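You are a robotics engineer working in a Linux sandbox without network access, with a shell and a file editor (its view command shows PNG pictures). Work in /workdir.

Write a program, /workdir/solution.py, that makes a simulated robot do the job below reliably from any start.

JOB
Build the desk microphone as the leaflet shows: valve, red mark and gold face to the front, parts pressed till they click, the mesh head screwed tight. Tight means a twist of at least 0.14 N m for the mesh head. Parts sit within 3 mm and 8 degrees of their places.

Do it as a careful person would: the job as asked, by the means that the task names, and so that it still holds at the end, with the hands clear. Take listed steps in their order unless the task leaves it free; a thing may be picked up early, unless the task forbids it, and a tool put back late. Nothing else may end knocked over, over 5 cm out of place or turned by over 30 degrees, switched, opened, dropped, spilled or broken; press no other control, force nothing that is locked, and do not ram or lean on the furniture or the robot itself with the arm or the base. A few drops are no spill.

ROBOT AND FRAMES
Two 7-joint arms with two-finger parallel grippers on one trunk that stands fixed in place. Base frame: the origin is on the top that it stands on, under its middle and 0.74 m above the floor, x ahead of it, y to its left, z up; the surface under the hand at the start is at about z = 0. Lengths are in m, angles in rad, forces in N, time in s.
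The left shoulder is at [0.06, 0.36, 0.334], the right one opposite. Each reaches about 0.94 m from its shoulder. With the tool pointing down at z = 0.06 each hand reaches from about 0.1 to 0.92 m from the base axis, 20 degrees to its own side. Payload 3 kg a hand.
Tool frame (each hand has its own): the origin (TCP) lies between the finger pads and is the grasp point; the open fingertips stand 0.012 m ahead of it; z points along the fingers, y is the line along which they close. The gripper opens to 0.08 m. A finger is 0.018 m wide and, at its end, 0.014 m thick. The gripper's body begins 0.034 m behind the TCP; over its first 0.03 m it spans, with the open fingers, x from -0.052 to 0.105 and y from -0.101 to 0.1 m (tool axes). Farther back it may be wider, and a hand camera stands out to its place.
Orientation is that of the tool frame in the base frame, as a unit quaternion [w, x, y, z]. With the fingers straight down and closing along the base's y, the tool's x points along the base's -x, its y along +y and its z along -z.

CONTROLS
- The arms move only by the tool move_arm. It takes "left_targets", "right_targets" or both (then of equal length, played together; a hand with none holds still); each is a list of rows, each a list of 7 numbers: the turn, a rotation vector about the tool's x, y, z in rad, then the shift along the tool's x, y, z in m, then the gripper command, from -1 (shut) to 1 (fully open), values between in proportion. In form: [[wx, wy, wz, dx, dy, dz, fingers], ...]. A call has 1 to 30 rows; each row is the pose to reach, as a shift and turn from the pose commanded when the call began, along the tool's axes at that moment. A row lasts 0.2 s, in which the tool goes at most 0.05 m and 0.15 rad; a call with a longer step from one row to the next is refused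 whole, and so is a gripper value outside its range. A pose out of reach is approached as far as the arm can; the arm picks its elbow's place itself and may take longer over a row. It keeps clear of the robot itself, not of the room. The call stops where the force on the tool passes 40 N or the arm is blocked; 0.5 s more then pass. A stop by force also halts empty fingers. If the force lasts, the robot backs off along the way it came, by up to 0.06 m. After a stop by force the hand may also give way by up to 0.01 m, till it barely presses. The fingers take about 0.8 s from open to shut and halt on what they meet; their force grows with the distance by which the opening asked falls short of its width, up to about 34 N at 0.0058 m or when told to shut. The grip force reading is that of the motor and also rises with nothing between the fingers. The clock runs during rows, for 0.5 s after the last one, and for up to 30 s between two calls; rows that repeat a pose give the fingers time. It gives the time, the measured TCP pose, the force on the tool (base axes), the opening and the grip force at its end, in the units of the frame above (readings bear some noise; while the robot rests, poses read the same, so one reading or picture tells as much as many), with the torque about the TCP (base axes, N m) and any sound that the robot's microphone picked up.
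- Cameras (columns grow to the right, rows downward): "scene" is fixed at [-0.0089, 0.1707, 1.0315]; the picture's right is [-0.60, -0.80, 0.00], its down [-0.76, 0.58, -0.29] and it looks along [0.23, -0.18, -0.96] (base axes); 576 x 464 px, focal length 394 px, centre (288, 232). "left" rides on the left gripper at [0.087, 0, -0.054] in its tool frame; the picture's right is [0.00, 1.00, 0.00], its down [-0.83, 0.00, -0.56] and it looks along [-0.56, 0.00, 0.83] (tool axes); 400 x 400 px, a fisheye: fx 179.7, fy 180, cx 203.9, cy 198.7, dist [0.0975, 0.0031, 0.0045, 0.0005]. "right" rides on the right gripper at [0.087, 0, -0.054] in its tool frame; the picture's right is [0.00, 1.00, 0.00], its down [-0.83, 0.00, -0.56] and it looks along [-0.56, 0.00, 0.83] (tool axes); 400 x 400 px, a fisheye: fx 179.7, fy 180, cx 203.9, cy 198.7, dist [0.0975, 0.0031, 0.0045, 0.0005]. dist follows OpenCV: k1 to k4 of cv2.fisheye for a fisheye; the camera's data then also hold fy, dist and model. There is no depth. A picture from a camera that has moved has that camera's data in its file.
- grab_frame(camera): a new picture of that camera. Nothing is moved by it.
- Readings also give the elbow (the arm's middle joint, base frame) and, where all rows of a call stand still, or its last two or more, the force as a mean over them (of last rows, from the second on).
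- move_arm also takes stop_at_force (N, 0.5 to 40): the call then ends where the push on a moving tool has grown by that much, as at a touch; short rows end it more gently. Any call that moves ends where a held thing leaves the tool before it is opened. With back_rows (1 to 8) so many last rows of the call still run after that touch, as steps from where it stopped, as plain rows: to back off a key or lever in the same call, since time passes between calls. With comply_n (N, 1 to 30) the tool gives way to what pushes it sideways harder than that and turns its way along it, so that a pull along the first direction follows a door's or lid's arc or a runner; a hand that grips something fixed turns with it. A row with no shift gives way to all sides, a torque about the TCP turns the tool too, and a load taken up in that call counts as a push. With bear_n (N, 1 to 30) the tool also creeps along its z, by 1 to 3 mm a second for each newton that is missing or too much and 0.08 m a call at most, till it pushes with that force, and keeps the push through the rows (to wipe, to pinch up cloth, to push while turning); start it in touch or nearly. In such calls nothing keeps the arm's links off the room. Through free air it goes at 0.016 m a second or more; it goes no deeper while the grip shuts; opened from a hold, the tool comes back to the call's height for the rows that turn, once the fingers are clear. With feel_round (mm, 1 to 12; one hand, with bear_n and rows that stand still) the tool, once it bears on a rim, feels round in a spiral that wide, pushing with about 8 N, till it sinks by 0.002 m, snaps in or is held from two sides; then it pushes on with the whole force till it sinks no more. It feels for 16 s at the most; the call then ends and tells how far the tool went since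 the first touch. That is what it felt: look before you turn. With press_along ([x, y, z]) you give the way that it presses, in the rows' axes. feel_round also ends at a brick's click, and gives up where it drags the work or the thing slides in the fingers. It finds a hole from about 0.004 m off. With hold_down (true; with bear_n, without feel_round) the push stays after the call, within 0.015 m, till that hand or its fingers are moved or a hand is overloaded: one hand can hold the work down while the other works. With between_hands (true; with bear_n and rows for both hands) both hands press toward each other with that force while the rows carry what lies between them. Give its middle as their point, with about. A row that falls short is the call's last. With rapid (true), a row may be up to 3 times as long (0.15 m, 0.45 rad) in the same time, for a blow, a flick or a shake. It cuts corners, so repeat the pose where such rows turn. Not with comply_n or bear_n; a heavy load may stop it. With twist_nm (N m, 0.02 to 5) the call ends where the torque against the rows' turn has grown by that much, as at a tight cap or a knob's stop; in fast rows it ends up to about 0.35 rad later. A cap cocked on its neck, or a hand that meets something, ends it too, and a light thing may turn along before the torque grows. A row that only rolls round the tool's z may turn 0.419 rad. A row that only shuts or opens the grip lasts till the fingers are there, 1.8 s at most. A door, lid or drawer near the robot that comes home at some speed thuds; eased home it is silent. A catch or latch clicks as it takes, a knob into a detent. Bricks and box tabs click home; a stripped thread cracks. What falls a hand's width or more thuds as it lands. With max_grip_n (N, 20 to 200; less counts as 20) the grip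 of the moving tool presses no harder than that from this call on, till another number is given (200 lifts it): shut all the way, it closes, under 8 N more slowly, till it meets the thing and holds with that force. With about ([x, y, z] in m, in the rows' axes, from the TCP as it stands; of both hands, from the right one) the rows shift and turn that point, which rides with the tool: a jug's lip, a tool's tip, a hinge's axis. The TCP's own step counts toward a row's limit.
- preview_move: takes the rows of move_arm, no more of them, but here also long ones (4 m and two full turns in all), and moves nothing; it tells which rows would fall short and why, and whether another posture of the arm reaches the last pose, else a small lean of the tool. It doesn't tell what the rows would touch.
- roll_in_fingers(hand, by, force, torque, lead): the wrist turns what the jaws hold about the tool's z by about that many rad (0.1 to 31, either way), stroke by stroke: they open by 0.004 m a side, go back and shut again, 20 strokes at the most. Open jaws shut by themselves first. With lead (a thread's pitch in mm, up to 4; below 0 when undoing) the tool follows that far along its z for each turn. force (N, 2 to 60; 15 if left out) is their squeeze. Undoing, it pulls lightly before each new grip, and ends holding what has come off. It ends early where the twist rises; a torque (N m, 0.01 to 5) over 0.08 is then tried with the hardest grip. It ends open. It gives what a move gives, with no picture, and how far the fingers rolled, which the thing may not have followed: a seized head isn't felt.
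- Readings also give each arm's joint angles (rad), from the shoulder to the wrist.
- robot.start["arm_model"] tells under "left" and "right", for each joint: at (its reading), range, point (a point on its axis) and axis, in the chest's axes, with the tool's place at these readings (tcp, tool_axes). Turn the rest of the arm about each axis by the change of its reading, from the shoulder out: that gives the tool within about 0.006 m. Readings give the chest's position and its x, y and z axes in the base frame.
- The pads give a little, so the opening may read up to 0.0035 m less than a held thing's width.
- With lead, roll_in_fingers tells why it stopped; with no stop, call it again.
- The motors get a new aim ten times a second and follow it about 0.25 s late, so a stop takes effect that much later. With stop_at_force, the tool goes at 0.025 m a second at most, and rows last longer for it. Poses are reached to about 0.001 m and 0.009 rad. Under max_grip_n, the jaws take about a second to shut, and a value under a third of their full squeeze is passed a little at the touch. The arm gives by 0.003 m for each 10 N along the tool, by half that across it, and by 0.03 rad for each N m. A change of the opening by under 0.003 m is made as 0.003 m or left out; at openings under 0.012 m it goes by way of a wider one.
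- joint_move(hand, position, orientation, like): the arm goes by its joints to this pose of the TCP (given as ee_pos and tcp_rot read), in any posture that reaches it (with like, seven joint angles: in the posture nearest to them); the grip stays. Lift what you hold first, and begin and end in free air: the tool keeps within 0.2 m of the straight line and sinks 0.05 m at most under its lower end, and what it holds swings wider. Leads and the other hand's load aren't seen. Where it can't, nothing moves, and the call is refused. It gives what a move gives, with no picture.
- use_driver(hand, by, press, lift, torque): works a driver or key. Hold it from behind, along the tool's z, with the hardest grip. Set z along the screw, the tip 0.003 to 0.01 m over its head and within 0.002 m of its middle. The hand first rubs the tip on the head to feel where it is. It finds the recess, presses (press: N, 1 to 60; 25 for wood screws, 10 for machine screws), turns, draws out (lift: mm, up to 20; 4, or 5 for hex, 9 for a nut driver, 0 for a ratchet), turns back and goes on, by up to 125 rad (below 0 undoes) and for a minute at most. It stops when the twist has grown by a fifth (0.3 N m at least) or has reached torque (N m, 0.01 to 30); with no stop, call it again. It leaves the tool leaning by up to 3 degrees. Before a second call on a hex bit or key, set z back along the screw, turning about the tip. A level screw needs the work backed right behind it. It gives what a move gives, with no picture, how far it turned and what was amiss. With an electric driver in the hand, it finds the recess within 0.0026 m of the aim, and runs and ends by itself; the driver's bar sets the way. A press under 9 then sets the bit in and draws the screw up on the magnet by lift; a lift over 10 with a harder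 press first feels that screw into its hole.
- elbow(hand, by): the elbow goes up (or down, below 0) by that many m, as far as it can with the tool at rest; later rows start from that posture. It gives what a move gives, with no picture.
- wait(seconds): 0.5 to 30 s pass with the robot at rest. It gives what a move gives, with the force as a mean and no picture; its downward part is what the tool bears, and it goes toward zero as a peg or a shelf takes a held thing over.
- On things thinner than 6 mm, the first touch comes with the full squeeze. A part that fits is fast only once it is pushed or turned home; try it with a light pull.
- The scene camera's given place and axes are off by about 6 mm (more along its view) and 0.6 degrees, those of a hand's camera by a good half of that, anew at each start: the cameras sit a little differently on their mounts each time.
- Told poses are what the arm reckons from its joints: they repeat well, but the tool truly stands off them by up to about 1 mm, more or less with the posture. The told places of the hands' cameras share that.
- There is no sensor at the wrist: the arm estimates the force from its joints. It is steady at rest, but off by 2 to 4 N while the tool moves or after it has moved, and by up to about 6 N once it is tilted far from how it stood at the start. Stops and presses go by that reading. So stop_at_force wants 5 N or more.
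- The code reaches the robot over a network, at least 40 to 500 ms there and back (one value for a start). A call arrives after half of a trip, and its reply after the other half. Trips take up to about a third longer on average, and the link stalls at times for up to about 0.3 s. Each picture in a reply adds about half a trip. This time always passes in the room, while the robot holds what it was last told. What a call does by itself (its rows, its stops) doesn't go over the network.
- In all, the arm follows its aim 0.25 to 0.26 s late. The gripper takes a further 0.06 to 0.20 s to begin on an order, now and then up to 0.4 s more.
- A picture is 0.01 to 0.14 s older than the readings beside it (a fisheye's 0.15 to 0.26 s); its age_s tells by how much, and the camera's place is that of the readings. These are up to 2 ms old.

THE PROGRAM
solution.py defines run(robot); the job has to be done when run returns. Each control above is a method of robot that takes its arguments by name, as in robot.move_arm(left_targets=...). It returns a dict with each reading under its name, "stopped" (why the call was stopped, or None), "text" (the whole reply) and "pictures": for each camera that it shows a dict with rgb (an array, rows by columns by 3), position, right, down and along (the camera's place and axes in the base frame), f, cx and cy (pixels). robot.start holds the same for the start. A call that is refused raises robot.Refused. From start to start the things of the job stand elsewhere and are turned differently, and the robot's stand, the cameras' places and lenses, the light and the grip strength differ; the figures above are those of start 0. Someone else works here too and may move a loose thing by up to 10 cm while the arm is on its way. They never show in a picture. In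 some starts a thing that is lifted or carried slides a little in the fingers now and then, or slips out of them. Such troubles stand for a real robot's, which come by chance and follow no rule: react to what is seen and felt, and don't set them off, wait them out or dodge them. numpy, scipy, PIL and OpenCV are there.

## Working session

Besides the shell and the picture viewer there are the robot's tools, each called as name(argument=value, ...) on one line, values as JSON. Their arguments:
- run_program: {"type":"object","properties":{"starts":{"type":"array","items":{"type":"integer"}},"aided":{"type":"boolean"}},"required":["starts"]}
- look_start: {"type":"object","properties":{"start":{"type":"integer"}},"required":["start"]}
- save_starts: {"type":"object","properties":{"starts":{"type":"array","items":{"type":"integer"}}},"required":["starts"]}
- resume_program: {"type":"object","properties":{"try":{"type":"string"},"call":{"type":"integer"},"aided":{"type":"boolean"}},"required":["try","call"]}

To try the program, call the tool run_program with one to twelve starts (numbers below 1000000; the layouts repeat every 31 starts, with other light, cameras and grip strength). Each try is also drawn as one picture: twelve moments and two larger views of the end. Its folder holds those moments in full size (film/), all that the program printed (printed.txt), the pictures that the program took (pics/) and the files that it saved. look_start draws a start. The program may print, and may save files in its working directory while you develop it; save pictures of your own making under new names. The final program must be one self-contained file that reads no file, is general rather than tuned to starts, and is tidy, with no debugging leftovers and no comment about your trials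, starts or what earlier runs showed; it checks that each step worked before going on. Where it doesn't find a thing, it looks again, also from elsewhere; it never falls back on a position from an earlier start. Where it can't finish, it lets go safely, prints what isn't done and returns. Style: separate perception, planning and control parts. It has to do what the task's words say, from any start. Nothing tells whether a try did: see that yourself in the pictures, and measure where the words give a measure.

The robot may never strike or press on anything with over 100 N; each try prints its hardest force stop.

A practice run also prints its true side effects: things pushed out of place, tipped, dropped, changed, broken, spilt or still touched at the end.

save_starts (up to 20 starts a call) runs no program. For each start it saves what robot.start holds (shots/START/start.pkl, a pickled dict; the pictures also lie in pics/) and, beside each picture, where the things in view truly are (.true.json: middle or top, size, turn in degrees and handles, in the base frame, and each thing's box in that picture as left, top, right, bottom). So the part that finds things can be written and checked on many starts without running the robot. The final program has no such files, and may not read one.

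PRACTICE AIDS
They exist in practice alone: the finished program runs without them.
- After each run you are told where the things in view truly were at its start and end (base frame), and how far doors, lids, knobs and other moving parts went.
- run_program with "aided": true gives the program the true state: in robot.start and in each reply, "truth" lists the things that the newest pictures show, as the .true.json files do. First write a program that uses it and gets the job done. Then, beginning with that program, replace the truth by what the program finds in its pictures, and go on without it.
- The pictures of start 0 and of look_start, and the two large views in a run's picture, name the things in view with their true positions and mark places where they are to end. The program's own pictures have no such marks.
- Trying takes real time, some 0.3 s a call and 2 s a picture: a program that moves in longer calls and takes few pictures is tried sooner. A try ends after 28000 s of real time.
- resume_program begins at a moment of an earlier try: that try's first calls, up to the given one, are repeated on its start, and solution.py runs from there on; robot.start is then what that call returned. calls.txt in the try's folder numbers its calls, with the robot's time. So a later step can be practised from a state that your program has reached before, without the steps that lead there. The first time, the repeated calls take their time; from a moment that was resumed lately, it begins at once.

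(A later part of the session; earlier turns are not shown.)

```bash
cd /workdir; wc -l src/*; cat src/0_head.py src/1_geometry.py src/2_kit.py
```

```text
    28 src/0_head.py
   225 src/1_geometry.py
   193 src/2_kit.py
   356 src/3_perception.py
   460 src/4_planning.py
   163 src/5_control.py
   897 src/6_job.py
  2322 total
"""Builds the desk microphone of the leaflet with a two-armed robot.

The file has six parts:
  geometry    poses and simple solids
  the kit     shape, grip and seat of every part, in the leaflet's order
  perception  finds the parts in pictures and fits their shapes to the edges seen
  planning    arm postures, clearances, grips and routes
  control     the robot's calls, as moves of one hand
  the job     fetch, align, press and check, part by part

Lengths are in metres, except in the tables of solids, which are in millimetres.
A thing's own frame has its origin in the middle of its underside, x to its back and z up.
"""
import copy
import itertools
import math
from collections import Counter
from contextlib import suppress
from dataclasses import dataclass, field, replace
from functools import cached_property, partial

import cv2
import numpy as np
from scipy.spatial.transform import Rotation

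MM = 1e-3
UP = np.array([0.0, 0.0, 1.0])
HANDS = ("left", "right")
# ======================================================================================
# Geometry
# ======================================================================================

def pose(position=(0, 0, 0), turn=(0, 0, 0)):
    """A 4 x 4 pose from a position and a rotation vector."""
    matrix = np.eye(4)
    matrix[:3, :3] = Rotation.from_rotvec(turn).as_matrix()
    matrix[:3, 3] = position
    return matrix


def standing(x, y, yaw=0.0, z=0.0):
    return pose((x, y, z), (0, 0, yaw))


def raised(matrix, height):
    return pose(UP * height) @ matrix


def nudged(matrix, change):
    """The pose shifted by change[:3] and turned about its origin by change[3:], in outer axes."""
    result = pose(turn=change[3:]) @ matrix
    result[:3, 3] = matrix[:3, 3] + change[:3]
    return result


def between(start, goal, share):
    """The pose at a share of the straight way from start to goal."""
    return nudged(start, share * np.concatenate([(goal - start)[:3, 3], turn_of(goal @ inverse(start))]))


def inverse(matrix):
    return np.linalg.inv(matrix)


def carried(matrix, points):
    return points @ matrix[:3, :3].T + matrix[:3, 3]


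def turn_of(matrix):
    return Rotation.from_matrix(matrix[:3, :3]).as_rotvec()


def yaw_of(matrix):
    return math.atan2(matrix[1, 0], matrix[0, 0])


def apart(one, other):
    """The distance and the angle between two poses."""
    return length((one - other)[:3, 3]), length(turn_of(one @ inverse(other)))


def lean_of(matrix):
    return math.acos(np.clip(matrix[2, 2], -1, 1))


def upright(matrix, height=0.0):
    """The pose stood straight, turned about the point at that height on its z axis."""
    x, y, _ = carried(matrix, UP * height)
    return standing(x, y, yaw_of(matrix), matrix[2, 3])


def wrapped(angle):
    return (angle + math.pi) % (2 * math.pi) - math.pi


def length(vectors):
    return np.linalg.norm(vectors, axis=-1)


def unit(vectors):
    return vectors / (length(vectors)[..., None] + 1e-12)


def excess_distance(excess):
    """Signed distance from a solid, given how far points lie beyond each pair of its faces."""
    return length(np.maximum(excess, 0)) + np.minimum(excess.max(-1), 0)


def slab_span(start, step, half):
    """The stretch of the lines start + t * step that lies within +-half."""
    step = np.where(np.abs(step) < 1e-12, 1e-12, step)
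    ends = (-half - start) / step, (half - start) / step
    return np.minimum(*ends), np.maximum(*ends)


def circle_span(start, step, radius):
    """The stretch of the plane lines start + t * step that lies within a circle."""
    a = (step ** 2).sum(-1) + 1e-18
    middle = -(start * step).sum(-1) / a
    square = middle ** 2 - ((start ** 2).sum(-1) - radius ** 2) / a
    half = np.sqrt(np.maximum(square, 0))
    return middle - half, middle + half


class Solid:
    def moved(self, change):
        solid = copy.copy(self)
        solid.pose = change @ self.pose
        return solid


class Round(Solid):
    """A cylinder or tube from z0 to z1 along the z of its frame, its top rim rounded by bevel.

    show names the edges that pictures show well: t top rim, b bottom rim, s sides, h upper rim
    of the hole. With o, only those stretches of the rims count that lie on the outline.
    """

    def __init__(self, x, y, z0, z1, radius, hole=0, bevel=0, show="", frame=np.eye(4)):
        self.pose = frame @ pose((x * MM, y * MM, (z0 + z1) / 2 * MM))
        self.half, self.radius, self.hole = (z1 - z0) / 2 * MM, radius * MM, hole * MM
        self.bevel, self.show = bevel * MM, show
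        self.extent = np.array([self.radius, self.radius, self.half])

    def distance(self, points):
        points = (points - self.pose[:3, 3]) @ self.pose[:3, :3]
        reach = np.hypot(points[..., 0], points[..., 1]) - self.radius
        return excess_distance(np.stack([reach, np.abs(points[..., 2]) - self.half], -1))

    def hides(self, points, eye, grow):
        start = (points - self.pose[:3, 3]) @ self.pose[:3, :3]
        step = (eye - points) @ self.pose[:3, :3]
        grow -= 0.3 * self.bevel
        near, far = circle_span(start[:, :2], step[:, :2], self.radius + grow)
        low, high = slab_span(start[:, 2], step[:, 2], max(self.half + grow, 0))
        near, far = np.maximum(np.maximum(near, low), 0), np.minimum(np.minimum(far, high), 1)
        if not self.hole:
            return near < far
        hole_near, hole_far = circle_span(start[:, :2], step[:, :2], self.hole - grow)
        return (near < far) & ((near < hole_near) | (far > hole_far))

    def edges(self, eye, spacing):
        """Points on the edges as seen from eye, and the edges' directions there."""
        eye = (eye - self.pose[:3, 3]) @ self.pose[:3, :3]
        points, directions = [np.zeros((0, 3))], [np.zeros((0, 3))]
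        rims = {"t": (1, self.radius, self.bevel), "b": (-1, self.radius, 0), "h": (1, self.hole, 0)}
        for end, radius, bevel in (rims[name] for name in self.show if name in rims):
            angle = np.linspace(0, 2 * math.pi, max(12, int(2 * math.pi * radius / spacing)), endpoint=False)
            radial = np.stack([np.cos(angle), np.sin(angle), 0 * angle], 1)
            core, along = radial * (radius - bevel) + UP * end * (self.half - bevel), np.cross(UP, radial)
            outward = unit(np.cross(along, eye - core))
            outward *= np.sign((outward * (radial + UP * end)).sum(1))[:, None]
            kept = ((outward * radial).sum(1) > 0) & (outward[:, 2] * end > 0) | ("o" not in self.show)
            points.append((core + outward * bevel)[kept])
            directions.append(along[kept])
        if "s" in self.show and length(eye[:2]) > 1.2 * self.radius:
            heights = (spread(self.half - self.bevel / 2, spacing) - self.bevel / 2)[:, None] * UP
            for side in (1, -1):
                angle = math.atan2(eye[1], eye[0]) + side * math.acos(self.radius / length(eye[:2]))
                points.append(heights + self.radius * np.array([math.cos(angle), math.sin(angle), 0]))
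                directions.append(np.tile(UP, (len(heights), 1)))
        return carried(self.pose, np.vstack(points)), np.vstack(directions) @ self.pose[:3, :3].T


class Block(Solid):
    """A box of given depth (x) and width (y) from z0 to z1, its edges rounded by bevel.

    show names the edges that pictures show well: t top, b bottom, s upright ones.
    With o, only those of them count that lie on the box's outline.
    """

    def __init__(self, x, y, z0, z1, depth, width, bevel=0, show="", frame=np.eye(4)):
        self.pose = frame @ pose((x * MM, y * MM, (z0 + z1) / 2 * MM))
        self.half, self.bevel, self.show = np.array([depth, width, z1 - z0]) / 2 * MM, bevel * MM, show
        self.extent = self.half

    def distance(self, points):
        return excess_distance(np.abs((points - self.pose[:3, 3]) @ self.pose[:3, :3]) - self.half)

    def hides(self, points, eye, grow):
        start = (points - self.pose[:3, 3]) @ self.pose[:3, :3]
        half = np.maximum(self.half + grow - 0.3 * self.bevel, 0)
        near, far = slab_span(start, (eye - points) @ self.pose[:3, :3], half)
        return np.maximum(near.max(1), 0) < np.minimum(far.min(1), 1)

    def edges(self, eye, spacing):
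        """Points on the edges as seen from eye, and the edges' directions there."""
        eye = (eye - self.pose[:3, 3]) @ self.pose[:3, :3]
        core = self.half - self.bevel
        points, directions = [np.zeros((0, 3))], [np.zeros((0, 3))]
        for along, (a, b) in enumerate(((1, 2), (0, 2), (0, 1))):
            for side_a, side_b in ((1, 1), (1, -1), (-1, 1), (-1, -1)):
                faces_seen = int(side_a * eye[a] > self.half[a]) + int(side_b * eye[b] > self.half[b])
                name = "s" if along == 2 else "t" if side_b > 0 else "b"
                if name not in self.show or faces_seen == 0 or ("o" in self.show and faces_seen == 2):
                    continue
                direction = np.eye(3)[along]
                line = spread(core[along], spacing)[:, None] * direction
                line[:, a], line[:, b] = side_a * core[a], side_b * core[b]
                outward = unit(np.cross(direction, eye - line))
                outward *= np.sign(outward[:, a] * side_a + outward[:, b] * side_b)[:, None]
                points.append(line + outward * self.bevel)
                directions.append(np.tile(direction, (len(line), 1)))
        return carried(self.pose, np.vstack(points)), np.vstack(directions) @ self.pose[:3, :3].T


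def spread(half, spacing):
    """Evenly spaced places within +-half that keep away from both ends."""
    count = max(1, round(2 * half / spacing))
    return np.linspace(-half, half, count + 2)[1:-1]


@dataclass
class Body:
    """Solids that move together."""
    solids: list
    pose: np.ndarray = field(default_factory=lambda: np.eye(4))

    def distance(self, points):
        points = carried(inverse(self.pose), points)
        return np.min([solid.distance(points) for solid in self.solids], 0)

    def bounds(self):
        """The lowest and the highest corner of a box around the body, in the outer axes."""
        poses = [self.pose @ solid.pose for solid in self.solids]
        middles = np.array([place[:3, 3] for place in poses])
        halves = np.array([np.abs(place[:3, :3]) @ solid.extent for place, solid in zip(poses, self.solids)])
        return (middles - halves).min(0), (middles + halves).max(0)

    def hides(self, points, eye, grow):
        into = inverse(self.pose)
        points, eye = carried(into, points), carried(into, eye)
        return np.any([solid.hides(points, eye, grow) for solid in self.solids], 0)
# ======================================================================================
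# The kit
# ======================================================================================

FACING = pose(turn=(0, math.pi / 2, 0))  # for solids whose axis runs from front to back
ANY_SIDE = tuple(range(0, 360, 15))
BY_FACES = (90, 270)


@dataclass(frozen=True, eq=False)
class Thing:
    name: str
    solids: list                 # the first one gives its plan
    colour: tuple = ()           # light, warmth and greenness against the bench, each with its spread
    levels: tuple = (0,)         # heights at which that colour fills its plan (mm)
    keyed: bool = False          # whether its turn about z matters
    yaws: tuple = (0,)           # the turns in which its plan is looked for (degrees)
    turn_step: int = 360         # its plan looks the same after every such turn (degrees)

    def at(self, place):
        return Body(self.solids, place)

    @property
    def itself(self):
        """The thing as it stands upright."""
        return self


@dataclass(frozen=True)
class Hold:
    point: tuple                 # where the fingers hold a part (mm)
    width: float                 # its width there (mm)
    headings: tuple = ANY_SIDE   # from where the hand may come (degrees)
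    setback: float = 0           # how far the pads stay back from that point, toward the camera (mm)

    @property
    def flat(self):
        """Whether the fingers meet flat faces, and so turn the part into line."""
        return len(self.headings) == 2


@dataclass(frozen=True, eq=False)
class Part(Thing):
    hold: Hold = None
    spare_holds: tuple = ()      # holds that only serve to fetch it out of a tight corner
    seat: tuple = (0, 0, 0)      # its place when home, in the foot's frame (mm)
    entry: float = 0             # how far above the seat it meets what takes it (mm)
    snug: float = 3.5            # from this height down it is past every rim (mm)
    base: Thing = None           # the part that takes it, if that is not the foot
    clicks: bool = True          # whether a latch takes it when it is home
    slot: tuple = ()             # its place in the rack's frame (mm), if it stands there
    lean: float = 0              # how far it leans back in that slot (rad)


@dataclass(frozen=True, eq=False)
class Fallen(Part):
    """A round part on its side, its top toward x."""
    part: Part = None
    rest: np.ndarray = None      # the part's pose in this one's frame

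    @property
    def itself(self):
        return self.part


def fallen(part, height, radius):
    """The part as it lies after a fall. It is held across, near its top, or else by its ends."""
    rest = pose(np.array([-height / 2, 0, radius]) * MM) @ FACING
    level, toward_top = max(radius, 14), max(height / 2 - 18, 2)
    return Fallen(
        f"fallen {part.name}", [solid.moved(rest) for solid in part.solids], part.colour, levels=(radius,),
        keyed=True, yaws=tuple(range(0, 180, 30)), turn_step=20, entry=part.entry, part=part, rest=rest,
        hold=Hold((toward_top, 0, level), part.hold.width, (0, 180)),
        spare_holds=(Hold((-toward_top, 0, level), part.hold.width, (0, 180)),
                     Hold((0, 0, max(level, 2 * radius - 10)), height, BY_FACES)))


BENCH_COLOUR = ((0.03, 0.2), (-0.01, 0.06), (0, 0.012))

FOOT = Thing(
    "foot",
    [Block(0, 0, 0, 28, 124.5, 151.7, bevel=4, show="to"), Round(38, 54, 27, 28.2, 16, show="t"),
     Round(38, 54, 28, 35, 6, show="sb"), Round(12, 0, 28, 38, 10.4, show="ts"), Block(12, 0, 38, 50, 10, 10),
     Block(-47, 0, 28, 44, 16, 16, show="t"), Round(-40, 54, 28, 44, 2.5), Round(-40, -54, 28, 44, 2.5)],
    colour=((-0.38, 0.3), (-0.57, 0.08), (-0.01, 0.015)), levels=(28,), keyed=True,
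    yaws=tuple(range(-90, 90, 6)), turn_step=180)
LEAFLET = Thing(
    "leaflet",
    [Block(-82, 0, -1, 0, 29, 420), Block(70, 0, 0, 265, 50, 420),
     Block(1, 0, 0, 300, 2, 420, show="tbso", frame=pose((-96.5 * MM, 0, 0), (0, math.radians(28), 0)))],
    colour=((0.25, 0.25), (-0.32, 0.06), (-0.02, 0.015)), keyed=True, yaws=tuple(range(-45, 46, 3)))
RACK = Thing("rack", [Block(0, 0, 0, 20, 48, 260, bevel=1, show="to")], keyed=True)

RING = Part(
    "damper ring",
    [Round(0, 0, 0, 9.7, 25.1, hole=11.6, show="tbsh")],
    colour=((-0.1, 0.35), (0.74, 0.25), (0.02, 0.04)), levels=(9,),
    hold=Hold((0, 0, 14), 50), seat=(12, 0, 28), entry=22, snug=7, clicks=False)
CAN = Part(
    "transformer can",
    [Round(0, 0, 0, 31, 15), Round(0, 0, 31, 32, 14.1, show="t"), Round(0, 0, 12, 24, 15.15, show="tbs")],
    colour=((-0.1, 0.55), (-0.36, 0.12), (-0.025, 0.03)), levels=(31,),
    hold=Hold((0, 0, 16), 30), spare_holds=(Hold((0, 0, 26), 30),), seat=(38, 54, 28.5), entry=8)
FRAME = Part(
    "frame",
    [Round(0, 0, 0, 18.5, 26.9, show="tbso"), Round(0, 0, 18, 22.7, 24.3, show="to"),
     Round(-12, 0, 22, 29.4, 9.9, hole=4.8, show="th"),
     Block(6, 19.5, 24, 82, 8, 5.5, show="so"), Block(6, -19.5, 24, 82, 8, 5.5, show="so")],
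    colour=((-0.1, 0.45), (-0.25, 0.1), (0.005, 0.02)), levels=(22,), keyed=True, turn_step=10,
    hold=Hold((6, 0, 60), 45, (0, 180)), spare_holds=tuple(Hold((6, y, 68), 8, BY_FACES) for y in (19.5, -19.5)),
    seat=(12, 0, 38), entry=12, snug=8)
BOARD = Part(
    "green board",
    [Block(0, 0, 0, 56.3, 1.6, 39.7, show="tso"), Block(3.5, 0, 15, 35, 5.5, 27)],
    colour=((-0.85, 0.35), (-0.2, 0.3), (0.5, 0.17)), levels=(40,), keyed=True,
    hold=Hold((0, 0, 50), 1.6, BY_FACES), seat=(18, 0, 61), entry=60, snug=6, base=FRAME, clicks=False,
    slot=(0, 95, 8), lean=0.06)
VALVE = Part(
    "glass valve",
    [Round(0, 0, 14, 44, 9.5, bevel=8, show="tso"), Round(0, 0, 7.7, 14.4, 9.5, show="tbs"), Round(0, 0, 0, 8, 4.5)],
    colour=((-0.25, 0.35), (-0.23, 0.12), (-0.02, 0.015)), levels=(30,),
    hold=Hold((0, 0, 36), 19), seat=(0, 0, 61), entry=7, base=FRAME, slot=(0, 30, 15))
SLEEVE = Part(
    "body sleeve",
    [Round(0, 0, 0, 69.9, 27.15, hole=25.05, show="tbsh")],
    colour=((-0.2, 0.3), (-0.08, 0.07), (0.025, 0.015)), levels=(5, 65),
    hold=Hold((0, 0, 52), 54), spare_holds=(Hold((0, 0, 62), 54),),
    seat=(12, 0, 56), entry=64, base=FRAME, clicks=False)
PLATE = Part(
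    "head plate",
    [Round(0, 0, 6.4, 16.5, 26.7, show="tbso"), Round(0, 0, 0, 6, 24.5), Round(0, 0, 15, 21.2, 23.5, show="t"),
     Block(0, 0, 20, 21.3, 4, 9, show="t"), Block(-17.5, 0, 20, 21.3, 9, 6.5, show="t")],
    colour=((-0.85, 0.35), (-0.41, 0.09), (-0.05, 0.025)), levels=(17,), keyed=True,
    hold=Hold((0, 0, 19), 54), spare_holds=(Hold((0, 0, 20), 54, tuple(range(0, 360, 4)), setback=5),),
    seat=(12, 0, 120), entry=6, base=SLEEVE)
CAPSULE = Part(
    "gold capsule",
    [Round(-33.6, 0, -6.1, 5.9, 15.9, show="tbs", frame=FACING),
     Round(-33.6, 0, -6.15, -6.1, 12.1, show="b", frame=FACING),
     Block(0, 0, 8, 18, 9.4, 15.4, show="so"), Block(0, 0, 0, 8, 3.6, 8.6)],
    colour=((-0.2, 0.45), (0.4, 0.3), (0.14, 0.08)), levels=(34,), keyed=True,
    hold=Hold((0, 0, 38), 12, BY_FACES), seat=(12, 0, 133), entry=8, snug=5, base=PLATE, slot=(0, -25, 12))
HEAD = Part(
    "mesh head",
    [Round(0, 0, 9, 62.5, 26.2, bevel=11, show="tso"), Round(0, 0, 0, 8.6, 27.1, show="tbs")],
    colour=((-0.3, 0.45), (-0.3, 0.15), (-0.035, 0.015)), levels=(15, 52),
    hold=Hold((0, 0, 36), 54), spare_holds=(Hold((0, 0, 46), 54),),
    seat=(12, 0, 139.7), entry=44, base=PLATE, clicks=False)
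KNOBS = [Part(
    f"{label} knob",
    [Round(0, 0, 0, 16.6, 11.1, bevel=1.3, show="tbso"), Round(0, 0, 16, 17, 7.8, show="t")],
    colour=((0.15, 0.35), (0, 0.25), (0.07, 0.06)), levels=(16,),
    hold=Hold((0, 0, 16), 22), seat=(-40, y, 30), entry=14, snug=8)
    for label, y in (("left", 54), ("right", -54))]
SCREEN = Part(
    "pop screen",
    [Round(-137.8, 0, -2.8, 2.8, 34.7, show="tbso", frame=FACING), Block(0, 0, 76.5, 103, 10.5, 12.5, show="sbo"),
     Block(0, 0, 15, 17.5, 12, 12.5, show="t"), Block(0, 0, 0, 76, 3.6, 3.8, show="so")],
    colour=((-1.25, 0.35), (-0.33, 0.12), (-0.04, 0.025)), levels=(138,), keyed=True,
    hold=Hold((0, 0, 160), 5.5, BY_FACES), seat=(-47, 0, 29), entry=15, snug=8, slot=(0, -100, 5))

SCREEN_BERTH = [Round(-137.8, 0, -7, 7, 39, frame=FACING)]  # to keep clear of: a light touch tips the screen

STEPS = [RING, CAN, FRAME, BOARD, VALVE, SLEEVE, PLATE, CAPSULE, HEAD, *KNOBS, SCREEN]
FALLEN = [fallen(CAN, 32, 15.1), fallen(SLEEVE, 70, 27.1), fallen(HEAD, 62.5, 27),
          *(fallen(knob, 17, 11.1) for knob in KNOBS)]
HEAD_LEAD = 1.5 * MM / (2 * math.pi)  # how far the head sinks for each radian
RED_MARKS = np.array([(-17.5, 0, 21.4), (-26.9, 0, 11.5)]) * MM  # on the plate's top and on its rim

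# The walls and the other jobs on the bench, in the frame of the rack, which is screwed down.
ROOM = [Block(85, -455, 0, 1500, 1500, 200), Block(515, 305, 0, 1500, 200, 2000), Round(-60, 748, 0, 70, 68),
        Block(-15, 955, 0, 200, 400, 200), Block(285, 925, 0, 270, 300, 300)]

MAST = Body([Round(0, 0, 0, 85, 45), Round(-15, 0, 0, 1100, 22, frame=pose(turn=(0, -0.1, 0)))])
MAST_BRACKET = Body([Block(-15, 0, 87, 105, 170, 54)])
ARM_BASES = Body([solid for y in (360, -360) for solid in (Round(60, y, 0, 333, 70), Block(15, y, 0, 60, 190, 180))])
ARM_GUARDS = Body([Round(60, y, 0, 152, 103) for y in (360, -360)])  # the robot keeps its hands out of these
ROBOT_BODY = [MAST, MAST_BRACKET, ARM_BASES]
CAMERA = pose((0.087, 0, -0.054)) @ pose(turn=(0, -math.radians(34), 0)) @ pose(turn=(0, 0, math.pi / 2))


def gripper_solids(gap):
    side = gap / 2 / MM
    return [Block(0, 0, -100, -34, 44, 204)] + [
        Block(0, sign * (side + out), z0, z1, depth, width) for sign in (1, -1)
        for out, z0, z1, depth, width in ((7, -8, 12, 18, 14), (15, -34, -6, 21, 24))]


def finger_pads(gap):
    """The dark pads as the hand's camera shows them; their rounded inner faces give no edges."""
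    side = gap / 2 / MM
    return [solid for sign in (1, -1) for solid in (
        Block(0, sign * (side + 4.31), -4.53, 9.18, 18.8, 8.62, show="tbso"), Block(0, sign * side, -7, 13, 22, 1))]
```

```bash
cd /workdir; cat src/3_perception.py
```

```text
# ======================================================================================
# Perception
# ======================================================================================

GRID_STEP = 3 * MM
BENCH_GRID = np.dstack(np.meshgrid(np.arange(0, 0.72, GRID_STEP), np.arange(-0.62, 0.46, GRID_STEP), [0], indexing="ij"))


class View:
    """A picture and its camera. mount takes the camera's told pose to its true one."""

    def __init__(self, picture, mount=np.eye(4), blockers=()):
        axes = np.column_stack([picture["right"], picture["down"], picture["along"]])
        self.pose = pose(picture["position"], Rotation.from_matrix(axes).as_rotvec()) @ mount
        self.picture, self.mount, self.blockers = picture, mount, list(blockers)
        self.focal = np.array([picture["f"], picture.get("fy", picture["f"])])
        self.centre = np.array([picture["cx"], picture["cy"]])
        self.lens = np.array(picture["dist"]) if picture.get("model") == "fisheye" else None
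        self.rgb = np.asarray(picture["rgb"], np.float32) / 255
        self.tones = cv2.GaussianBlur(np.sqrt(self.rgb + 0.01) * 255, (0, 0), 0.7)

    @property
    def eye(self):
        return self.pose[:3, 3]

    def behind(self, bodies):
        """The same view with more bodies in the way."""
        view = copy.copy(self)
        view.blockers = self.blockers + list(bodies)
        return view

    def remounted(self, correction):
        return View(self.picture, self.mount @ correction, self.blockers)

    @cached_property
    def colours(self):
        """Light, warmth and greenness of each pixel, less those of the bench."""
        red, green, blue = cv2.split(np.log(cv2.GaussianBlur(self.rgb, (0, 0), 0.8) + 0.03))
        colours = cv2.merge([(red + green + blue) / 3, red - blue, green - (red + blue) / 2])
        pixels = self.project(BENCH_GRID[40:150:4, 80:320:4].reshape(-1, 3))
        pixels = pixels[self.covers(pixels)]
        bench = sample(colours, pixels[None])[0] if len(pixels) > 50 else colours[100:300:4, 100:300:4].reshape(-1, 3)
        return colours - np.median(bench[bench[:, 1] >= np.median(bench[:, 1])], 0)

    @cached_property
    def bench_weights(self):
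        """How much the view counts at each point of the bench's grid."""
        coarse = BENCH_GRID[2::4, 2::4] + UP * 0.03
        seen = self.sees(coarse.reshape(-1, 3)).reshape(coarse.shape[:2])
        return cv2.resize(seen / length(coarse - self.eye) ** 2, BENCH_GRID.shape[1::-1])

    def likeness(self, colour):
        """For each pixel, the chance that it shows this colour rather than the bench or anything else."""
        def density(colour):
            mean, spread = np.array(colour, np.float32).T
            return np.exp(-0.5 * (((self.colours - mean) / spread) ** 2).sum(-1)) / spread.prod()
        own = density(colour)
        return own / (own + density(BENCH_COLOUR) + 10)

    def project(self, points, camera=None):
        camera = self.pose if camera is None else camera
        local = (points - camera[:3, 3]) @ camera[:3, :3]
        if self.lens is None:
            return self.centre + self.focal * local[..., :2] / np.maximum(local[..., 2:], 1e-6)
        radius = length(local[..., :2]) + 1e-12
        angle = np.arctan2(radius, local[..., 2])
        bent = angle * (1 + np.polyval([*self.lens[::-1], 0], angle ** 2))
        return self.centre + self.focal * local[..., :2] * (bent / radius)[..., None]

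    def covers(self, pixels):
        size = np.array(self.rgb.shape[1::-1])
        inside = ((pixels > 3) & (pixels < size - 4)).all(-1)
        return inside if self.lens is None else inside & (length(pixels - self.centre) < 205)

    def sees(self, points, own=()):
        """Which points are in the picture, clear of the blockers and not behind the bodies they lie on."""
        seen = self.covers(self.project(points))
        for body, grow in [(body, 1.5 * MM) for body in self.blockers] + [(body, -0.15 * MM) for body in own]:
            seen &= ~body.hides(points, self.eye, grow)
        return seen

    def outline(self, body, spacing=4):
        """The body's visible edges, a point every few pixels: points and directions in its own frame."""
        eye = carried(inverse(body.pose), self.eye)
        edges = [solid.edges(eye, spacing * length(eye - solid.pose[:3, 3]) / self.focal[0])
                 for solid in body.solids if solid.show]
        points, directions = (np.vstack(column) for column in zip(*edges))
        seen = self.sees(carried(body.pose, points), [body])
        return points[seen], directions[seen]

    def normals(self, points, directions):
        along = unit(self.project(points + 0.1 * MM * directions) - self.project(points))
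        return np.stack([-along[..., 1], along[..., 0]], -1)

    def nearest_edges(self, pixels, normals, reach):
        """The strongest edge within reach of each pixel along its normal, and a weight for it."""
        steps = np.arange(-reach - 1, reach + 1.01, 0.25)
        lines = pixels[:, None] + normals[:, None] * steps[:, None]
        aside = normals[:, None, ::-1] * (1, -1)
        tones = sum(sample(self.tones, lines + k * aside, cv2.INTER_CUBIC) for k in (-1, 0, 1)) / 3
        slope, steps = length(tones[:, 4:] - tones[:, :-4]), steps[3:-3]
        before, here, after = slope[:, :-2], slope[:, 1:-1], slope[:, 2:]
        merit = np.where((here >= before) & (here > after), here * np.exp(-(steps / reach) ** 2), 0)
        best = np.arange(len(pixels)), merit.argmax(1)
        curvature = np.minimum(before[best] - 2 * here[best] + after[best], -1e-6)
        offset = steps[best[1]] + np.clip(0.125 * (before[best] - after[best]) / curvature, -0.25, 0.25)
        return pixels + normals * offset[:, None], np.clip((here[best] - 3) / 9, 0, 1) * (merit[best] > 0)


def sample(image, pixels, method=cv2.INTER_LINEAR):
    """The image's values at a two-dimensional array of pixels."""
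    return cv2.remap(image, pixels.astype(np.float32), None, method, borderMode=cv2.BORDER_REPLICATE)


@dataclass
class Fit:
    pose: np.ndarray
    mount: np.ndarray   # further correction of the camera's pose
    support: float      # share of the visible edge points that the pictures bear out
    count: int          # number of visible edge points
    colour: float = 0   # how well the colours suit
    close: int = 0      # how many near views from the side took part

    @property
    def merit(self):
        return self.support + self.colour / 2


def freedom(x=0.0, y=0.0, z=0.0, roll=0.0, pitch=0.0, yaw=0.0, axes=np.eye(4)):
    """How far a pose may well be off: one row for each way in which it may shift or turn."""
    rows = np.diag([x, y, z, roll, pitch, yaw]) @ np.kron(np.eye(2), axes[:3, :3].T)
    return rows[rows.any(1)]


def fit(views, body, free, mount_free=freedom(), reaches=(4, 3, 2, 1.5, 1.5), marks=()):
    """Moves a body, and the camera on its mount, until the body's edges meet those in the views.

    marks are further pairs of a view and a body in it whose place is known.
    """
    amounts = np.zeros(len(free) + len(mount_free))

    def arranged(amounts):
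        mount = amounts[len(free):] @ mount_free
        return nudged(body.pose, amounts[:len(free)] @ free), pose(mount[:3], mount[3:])

    def misfit(amounts):
        place, mount = arranged(amounts)
        return np.concatenate([
            ((view.project(carried(place if shape is body else shape.pose, points), view.pose @ mount) - found)
             * normals).sum(1) for view, shape, points, found, normals, _ in matches])

    for reach in reaches:
        (place, mount), matches = arranged(amounts), []
        for view, shape in [(view, body) for view in views] + list(marks):
            seen_as = view.pose @ inverse(view.pose @ mount) @ (place if shape is body else shape.pose)
            points, directions = view.outline(Body(shape.solids, seen_as))
            if len(points):
                outer = carried(seen_as, points)
                normals = view.normals(outer, directions @ seen_as[:3, :3].T)
                found, weights = view.nearest_edges(view.project(outer), normals, reach)
                matches.append((view, shape, points, found, normals, weights))
        if not matches:
            return Fit(body.pose, np.eye(4), 0.0, 0)
        errors, weights = misfit(amounts), np.concatenate([match[-1] for match in matches])
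        slopes = np.column_stack([(misfit(amounts + step) - errors) / 0.01 for step in 0.01 * np.eye(len(amounts))])
        change = np.zeros_like(amounts)
        for _ in range(8):
            trust = weights / (1 + ((errors + slopes @ change) / (0.3 * reach)) ** 2)
            change = -np.linalg.solve(slopes.T @ (slopes * trust[:, None]) + np.eye(len(amounts)),
                                      slopes.T @ (trust * errors) + amounts)
        amounts = amounts + change
    borne_out = (np.abs(misfit(amounts)) < 0.9) * np.minimum(2 * weights, 1)
    return Fit(*arranged(amounts), float(borne_out.sum() / (len(weights) + 5)), len(weights))


def fit_mount(views, foot, pads):
    """Fits the foot and the camera's mount together, to views from several sides and the finger pads in them."""
    free, loose = freedom(4 * MM, 4 * MM, yaw=0.03), freedom(4 * MM, 4 * MM, 4 * MM, 0.007, 0.007, 0.007)
    mount = np.eye(4)
    for solids, reaches, known in ((FOOT.solids[:1], (12, 8, 6, 4, 3), []), (FOOT.solids, (3, 2, 1.5, 1.5), []),
                                   (FOOT.solids, (4, 3, 2, 1.5, 1.5), pads)):
        marks = [(View(view.picture, view.mount @ mount), body) for view, body in zip(views, known)]
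        found = fit([view.remounted(mount) for view in views], Body(solids, foot), free, loose, reaches, marks)
        foot, mount = found.pose, mount @ found.mount
    return replace(found, mount=mount)


def colour_map(views, thing):
    """Over the bench's grid, how much the views show of a thing's colour at its levels."""
    total, weights = np.zeros(BENCH_GRID.shape[:2]), np.ones(BENCH_GRID.shape[:2])
    for view in views:
        likeness = view.likeness(thing.colour)
        for level in thing.levels:
            total += view.bench_weights * sample(likeness, view.project(BENCH_GRID + UP * level * MM))
            weights += view.bench_weights
    return total / weights


def plan_filter(thing, yaw):
    """A filter for colour maps: the mean over the thing's plan less that over a band around it."""
    plan = thing.solids[0]
    count = int((length(plan.extent) + length(plan.pose[:2, 3])) / GRID_STEP) + 5
    steps = np.arange(-count, count + 1) * GRID_STEP
    points = np.dstack(np.meshgrid(steps, steps, [plan.pose[2, 3]], indexing="ij"))
    distance = Body([plan], standing(0, 0, yaw)).distance(points)
    inside, band = distance < 1 * MM, (distance > 3 * MM) & (distance < 12 * MM)
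    return inside / inside.sum() - band / band.sum()


def colour_peaks(views, thing, others, count):
    """The likeliest places of a standing thing by its colour, clear of the other bodies: (score, pose)."""
    picture, yaws = colour_map(views, thing), np.radians(thing.yaws)
    scores = np.array([cv2.filter2D(picture, -1, plan_filter(thing, yaw)) for yaw in yaws])
    best = scores.max(0)
    rows, columns = np.nonzero((best == cv2.dilate(best, np.ones((7, 7)))) & (best > 0.05))
    peaks = sorted(((best[i, j], standing(*BENCH_GRID[i, j, :2], yaws[scores[:, i, j].argmax()]))
                    for i, j in zip(rows, columns)), key=lambda peak: -peak[0])
    return [(score, place) for score, place in peaks[:40] if has_room(thing, place, others)][:count]


def has_room(thing, place, others):
    """Whether a thing can stand at a place, given the other bodies. A tube may stand over a small thing."""
    plan, middle = thing.solids[0], place[:3, 3] + UP * 8 * MM
    return all(body.distance(middle) > 0.5 * plan.extent[:2].min() for body in others
               if body.solids[0].extent[:2].max() > getattr(plan, "hole", 0))


def nearest_views(views, body, count=4):
    """The best views of a body, all from one camera: the two arms differ a little in where they think they are."""
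    middle = np.mean(body.bounds(), 0)
    seeing = [view for view in views if view.sees(middle[None])[0]] or views
    seeing = sorted(seeing, key=lambda view: length(view.eye - middle))
    return [view for view in seeing if view.picture["camera"] == seeing[0].picture["camera"]][:count]


def marked_turn(views, place):
    """The plate's pose turned to where its red marks show, or None if they do not."""
    yaws = np.radians(np.arange(0, 360, 2))
    marks = np.vstack([carried(place @ standing(0, 0, yaw), RED_MARKS) for yaw in yaws])
    total, seen = np.zeros(len(marks)), np.zeros(len(marks))
    for view in views:
        visible = view.sees(marks, [PLATE.at(place)])
        redness = sample(view.colours, view.project(marks)[None])[0] @ (0, 1, -2)
        total, seen = total + visible * np.maximum(redness, 0), seen + visible
    redness = (total / np.maximum(seen, 1)).reshape(len(yaws), -1).sum(1)
    log('   redness', float(redness.max()))  #DEV
    if redness.max() < 0.8:
        return None
    peak = yaws[np.convolve(np.tile(redness, 3), np.ones(9), "same")[len(yaws):-len(yaws)].argmax()]
    offsets = wrapped(yaws - peak)
    weights = np.maximum(redness - 0.4 * redness.max(), 0) * (np.abs(offsets) < 0.4)
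    return place @ standing(0, 0, peak + weights @ offsets / (weights.sum() + 1e-9))


def best_turn(views, thing, place, free=freedom(2 * MM, 2 * MM, yaw=0.1), reaches=(3, 2)):
    """The pose turned about its upright axis the way that suits the pictures best."""
    if thing is PLATE:
        return place if (turned := marked_turn(views, place)) is None else turned
    fits = [fit(views, thing.at(place @ standing(0, 0, yaw)), free, reaches=reaches)
            for yaw in np.radians(np.arange(0, 360, thing.turn_step))]
    return max(fits, key=lambda found: found.support).pose


def settled(views, thing, place):
    """The fit of a thing that stands roughly at a place, turned any way."""
    views, free = nearest_views(views, thing.at(place)), freedom(5 * MM, 5 * MM, yaw=0.05 * thing.keyed)
    if isinstance(thing, Fallen):
        place = best_turn(views, thing, place, freedom(5 * MM, 5 * MM, yaw=0.15), reaches=(8, 6, 4, 3, 2))
    else:
        unturned = Body(thing.solids[:2] if thing is FRAME else thing.solids, place)
        place = best_turn(views, thing, fit(views, unturned, free, reaches=(8, 6, 4, 3)).pose)
    found = fit(views, thing.at(place), free, reaches=(3, 2, 1.5))
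    if thing is PLATE and marked_turn(views, found.pose) is None:
        found.support /= 2
    sights = [view.eye - place[:3, 3] for view in views]
    found.close = sum(length(sight) < 0.33 and unit(sight)[2] < 0.94 for sight in sights)
    return found


def fit_near(view, thing, place):
    """The fit of a thing that should stand within a few millimetres of a place."""
    found = fit([view], thing.at(place), freedom(2 * MM, 2 * MM, yaw=0.03 * thing.keyed))
    if found.support >= 0.6:
        return found
    wider = fit([view], thing.at(place), freedom(4 * MM, 4 * MM, yaw=0.05 * thing.keyed), reaches=(8, 6, 4, 3, 2, 1.5))
    return wider if wider.support > max(found.support + 0.1, 0.5) else found


def fit_held(view, load, tool, slide=np.eye(4), free=(1 * MM, 0.3 * MM, 0.7 * MM, 0.002, 0.008, 0.002)):
    """The fit of a held body, in the tool's frame."""
    body = Body([solid.moved(load.pose) for solid in load.solids], tool @ slide)
    found = fit([view], body, freedom(*free, axes=tool))
    return replace(found, pose=inverse(tool) @ found.pose @ load.pose)


def fit_slid(view, load, tool):
    """The fit of a held body that may have slid down the pads and swung between them."""
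    slides = [pose(turn=(0, swing, 0)) @ pose(-drop * load.pose[:3, 2])
              for drop in np.arange(0, 28, 3) * MM for swing in np.radians([0, 6, -6, 12, -12, 19, -19, 26, -26])]
    return max((fit_held(view, load, tool, slide, (1 * MM, 0.3 * MM, 1.5 * MM, 0.002, 0.04, 0.002))
                for slide in slides), key=lambda found: found.support)


def in_slot(part, rack):
    return rack @ pose(np.array(part.slot) * MM)


def filled_rack(place):
    """The rack with the parts in it that show its place best."""
    parts = [solid.moved(in_slot(part, np.eye(4))) for part in (BOARD, CAPSULE, SCREEN) for solid in part.solids]
    return Body(RACK.solids + parts, place)


def search_rack(views):
    """Finds the rack by the green board in it. Returns the best fit, or None."""
    racks = [filled_rack(standing(*(place[:2, 3] - np.array(BOARD.slot[:2]) * MM)))
             for _, place in colour_peaks(views, BOARD, ROBOT_BODY, 4)]
    fits = [fit(nearest_views(views, rack), rack, freedom(8 * MM, 8 * MM, yaw=0.003), reaches=(8, 6, 4, 3, 2))
            for rack in racks]
    return max(fits, key=lambda found: found.support, default=None)


def fit_along_rack(view, body):
    """The fit of the rack or a part in it to a view of its front or back."""
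    fits = [fit([view], Body(body.solids, body.pose @ pose((0, shift * MM, 0))),
                freedom(1 * MM, 3 * MM, axes=body.pose), reaches=(3, 2, 1.5, 1.5)) for shift in range(-9, 10, 3)]
    return max(fits, key=lambda found: found.support)


def fit_racked(view, part, place):
    """The fit of a part in its slot. Unless it shows well as it should stand, it may lean any way."""
    free = freedom(1.5 * MM, (0.4 if part.hold.flat else 1.5) * MM, pitch=0.005 + 0.6 * part.lean, axes=place)
    found = fit([view], part.at(place @ pose(turn=(0, part.lean, 0))), free, reaches=(5, 4, 3, 2, 1.5, 1.5))
    if found.support >= 0.4:
        return found
    free = freedom(1 * MM, 1 * MM, roll=0.03, pitch=0.03, axes=place)
    return max((fit([view], part.at(place @ pose(turn=(roll, pitch, 0))), free, reaches=(8, 6, 4, 3, 2, 1.5))
                for roll, pitch in itertools.product(np.linspace(-0.12, 0.12, 5), repeat=2)),
               key=lambda found: found.support)


def search(views, things, others):
    """Looks for things that stand anywhere on the bench, clear of the other bodies. Returns a fit for each one seen.

    Some things look alike, so the best matches have the first choice of places.
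    """
    options, chosen = [], {}
    for thing in things:
        peaks = colour_peaks(views, thing, others, 5)
        options += [(thing, replace(settled(views, thing, place), colour=score))
                    for score, place in peaks if score > 0.45 * peaks[0][0]]
    for thing, found in sorted(options, key=lambda option: -option[1].merit):
        rivals = [rival.at(its.pose) for rival, its in chosen.items()]
        if all(rival.itself is not thing.itself for rival in chosen) and has_room(thing, found.pose, rivals):
            chosen[thing] = found
    return chosen
```

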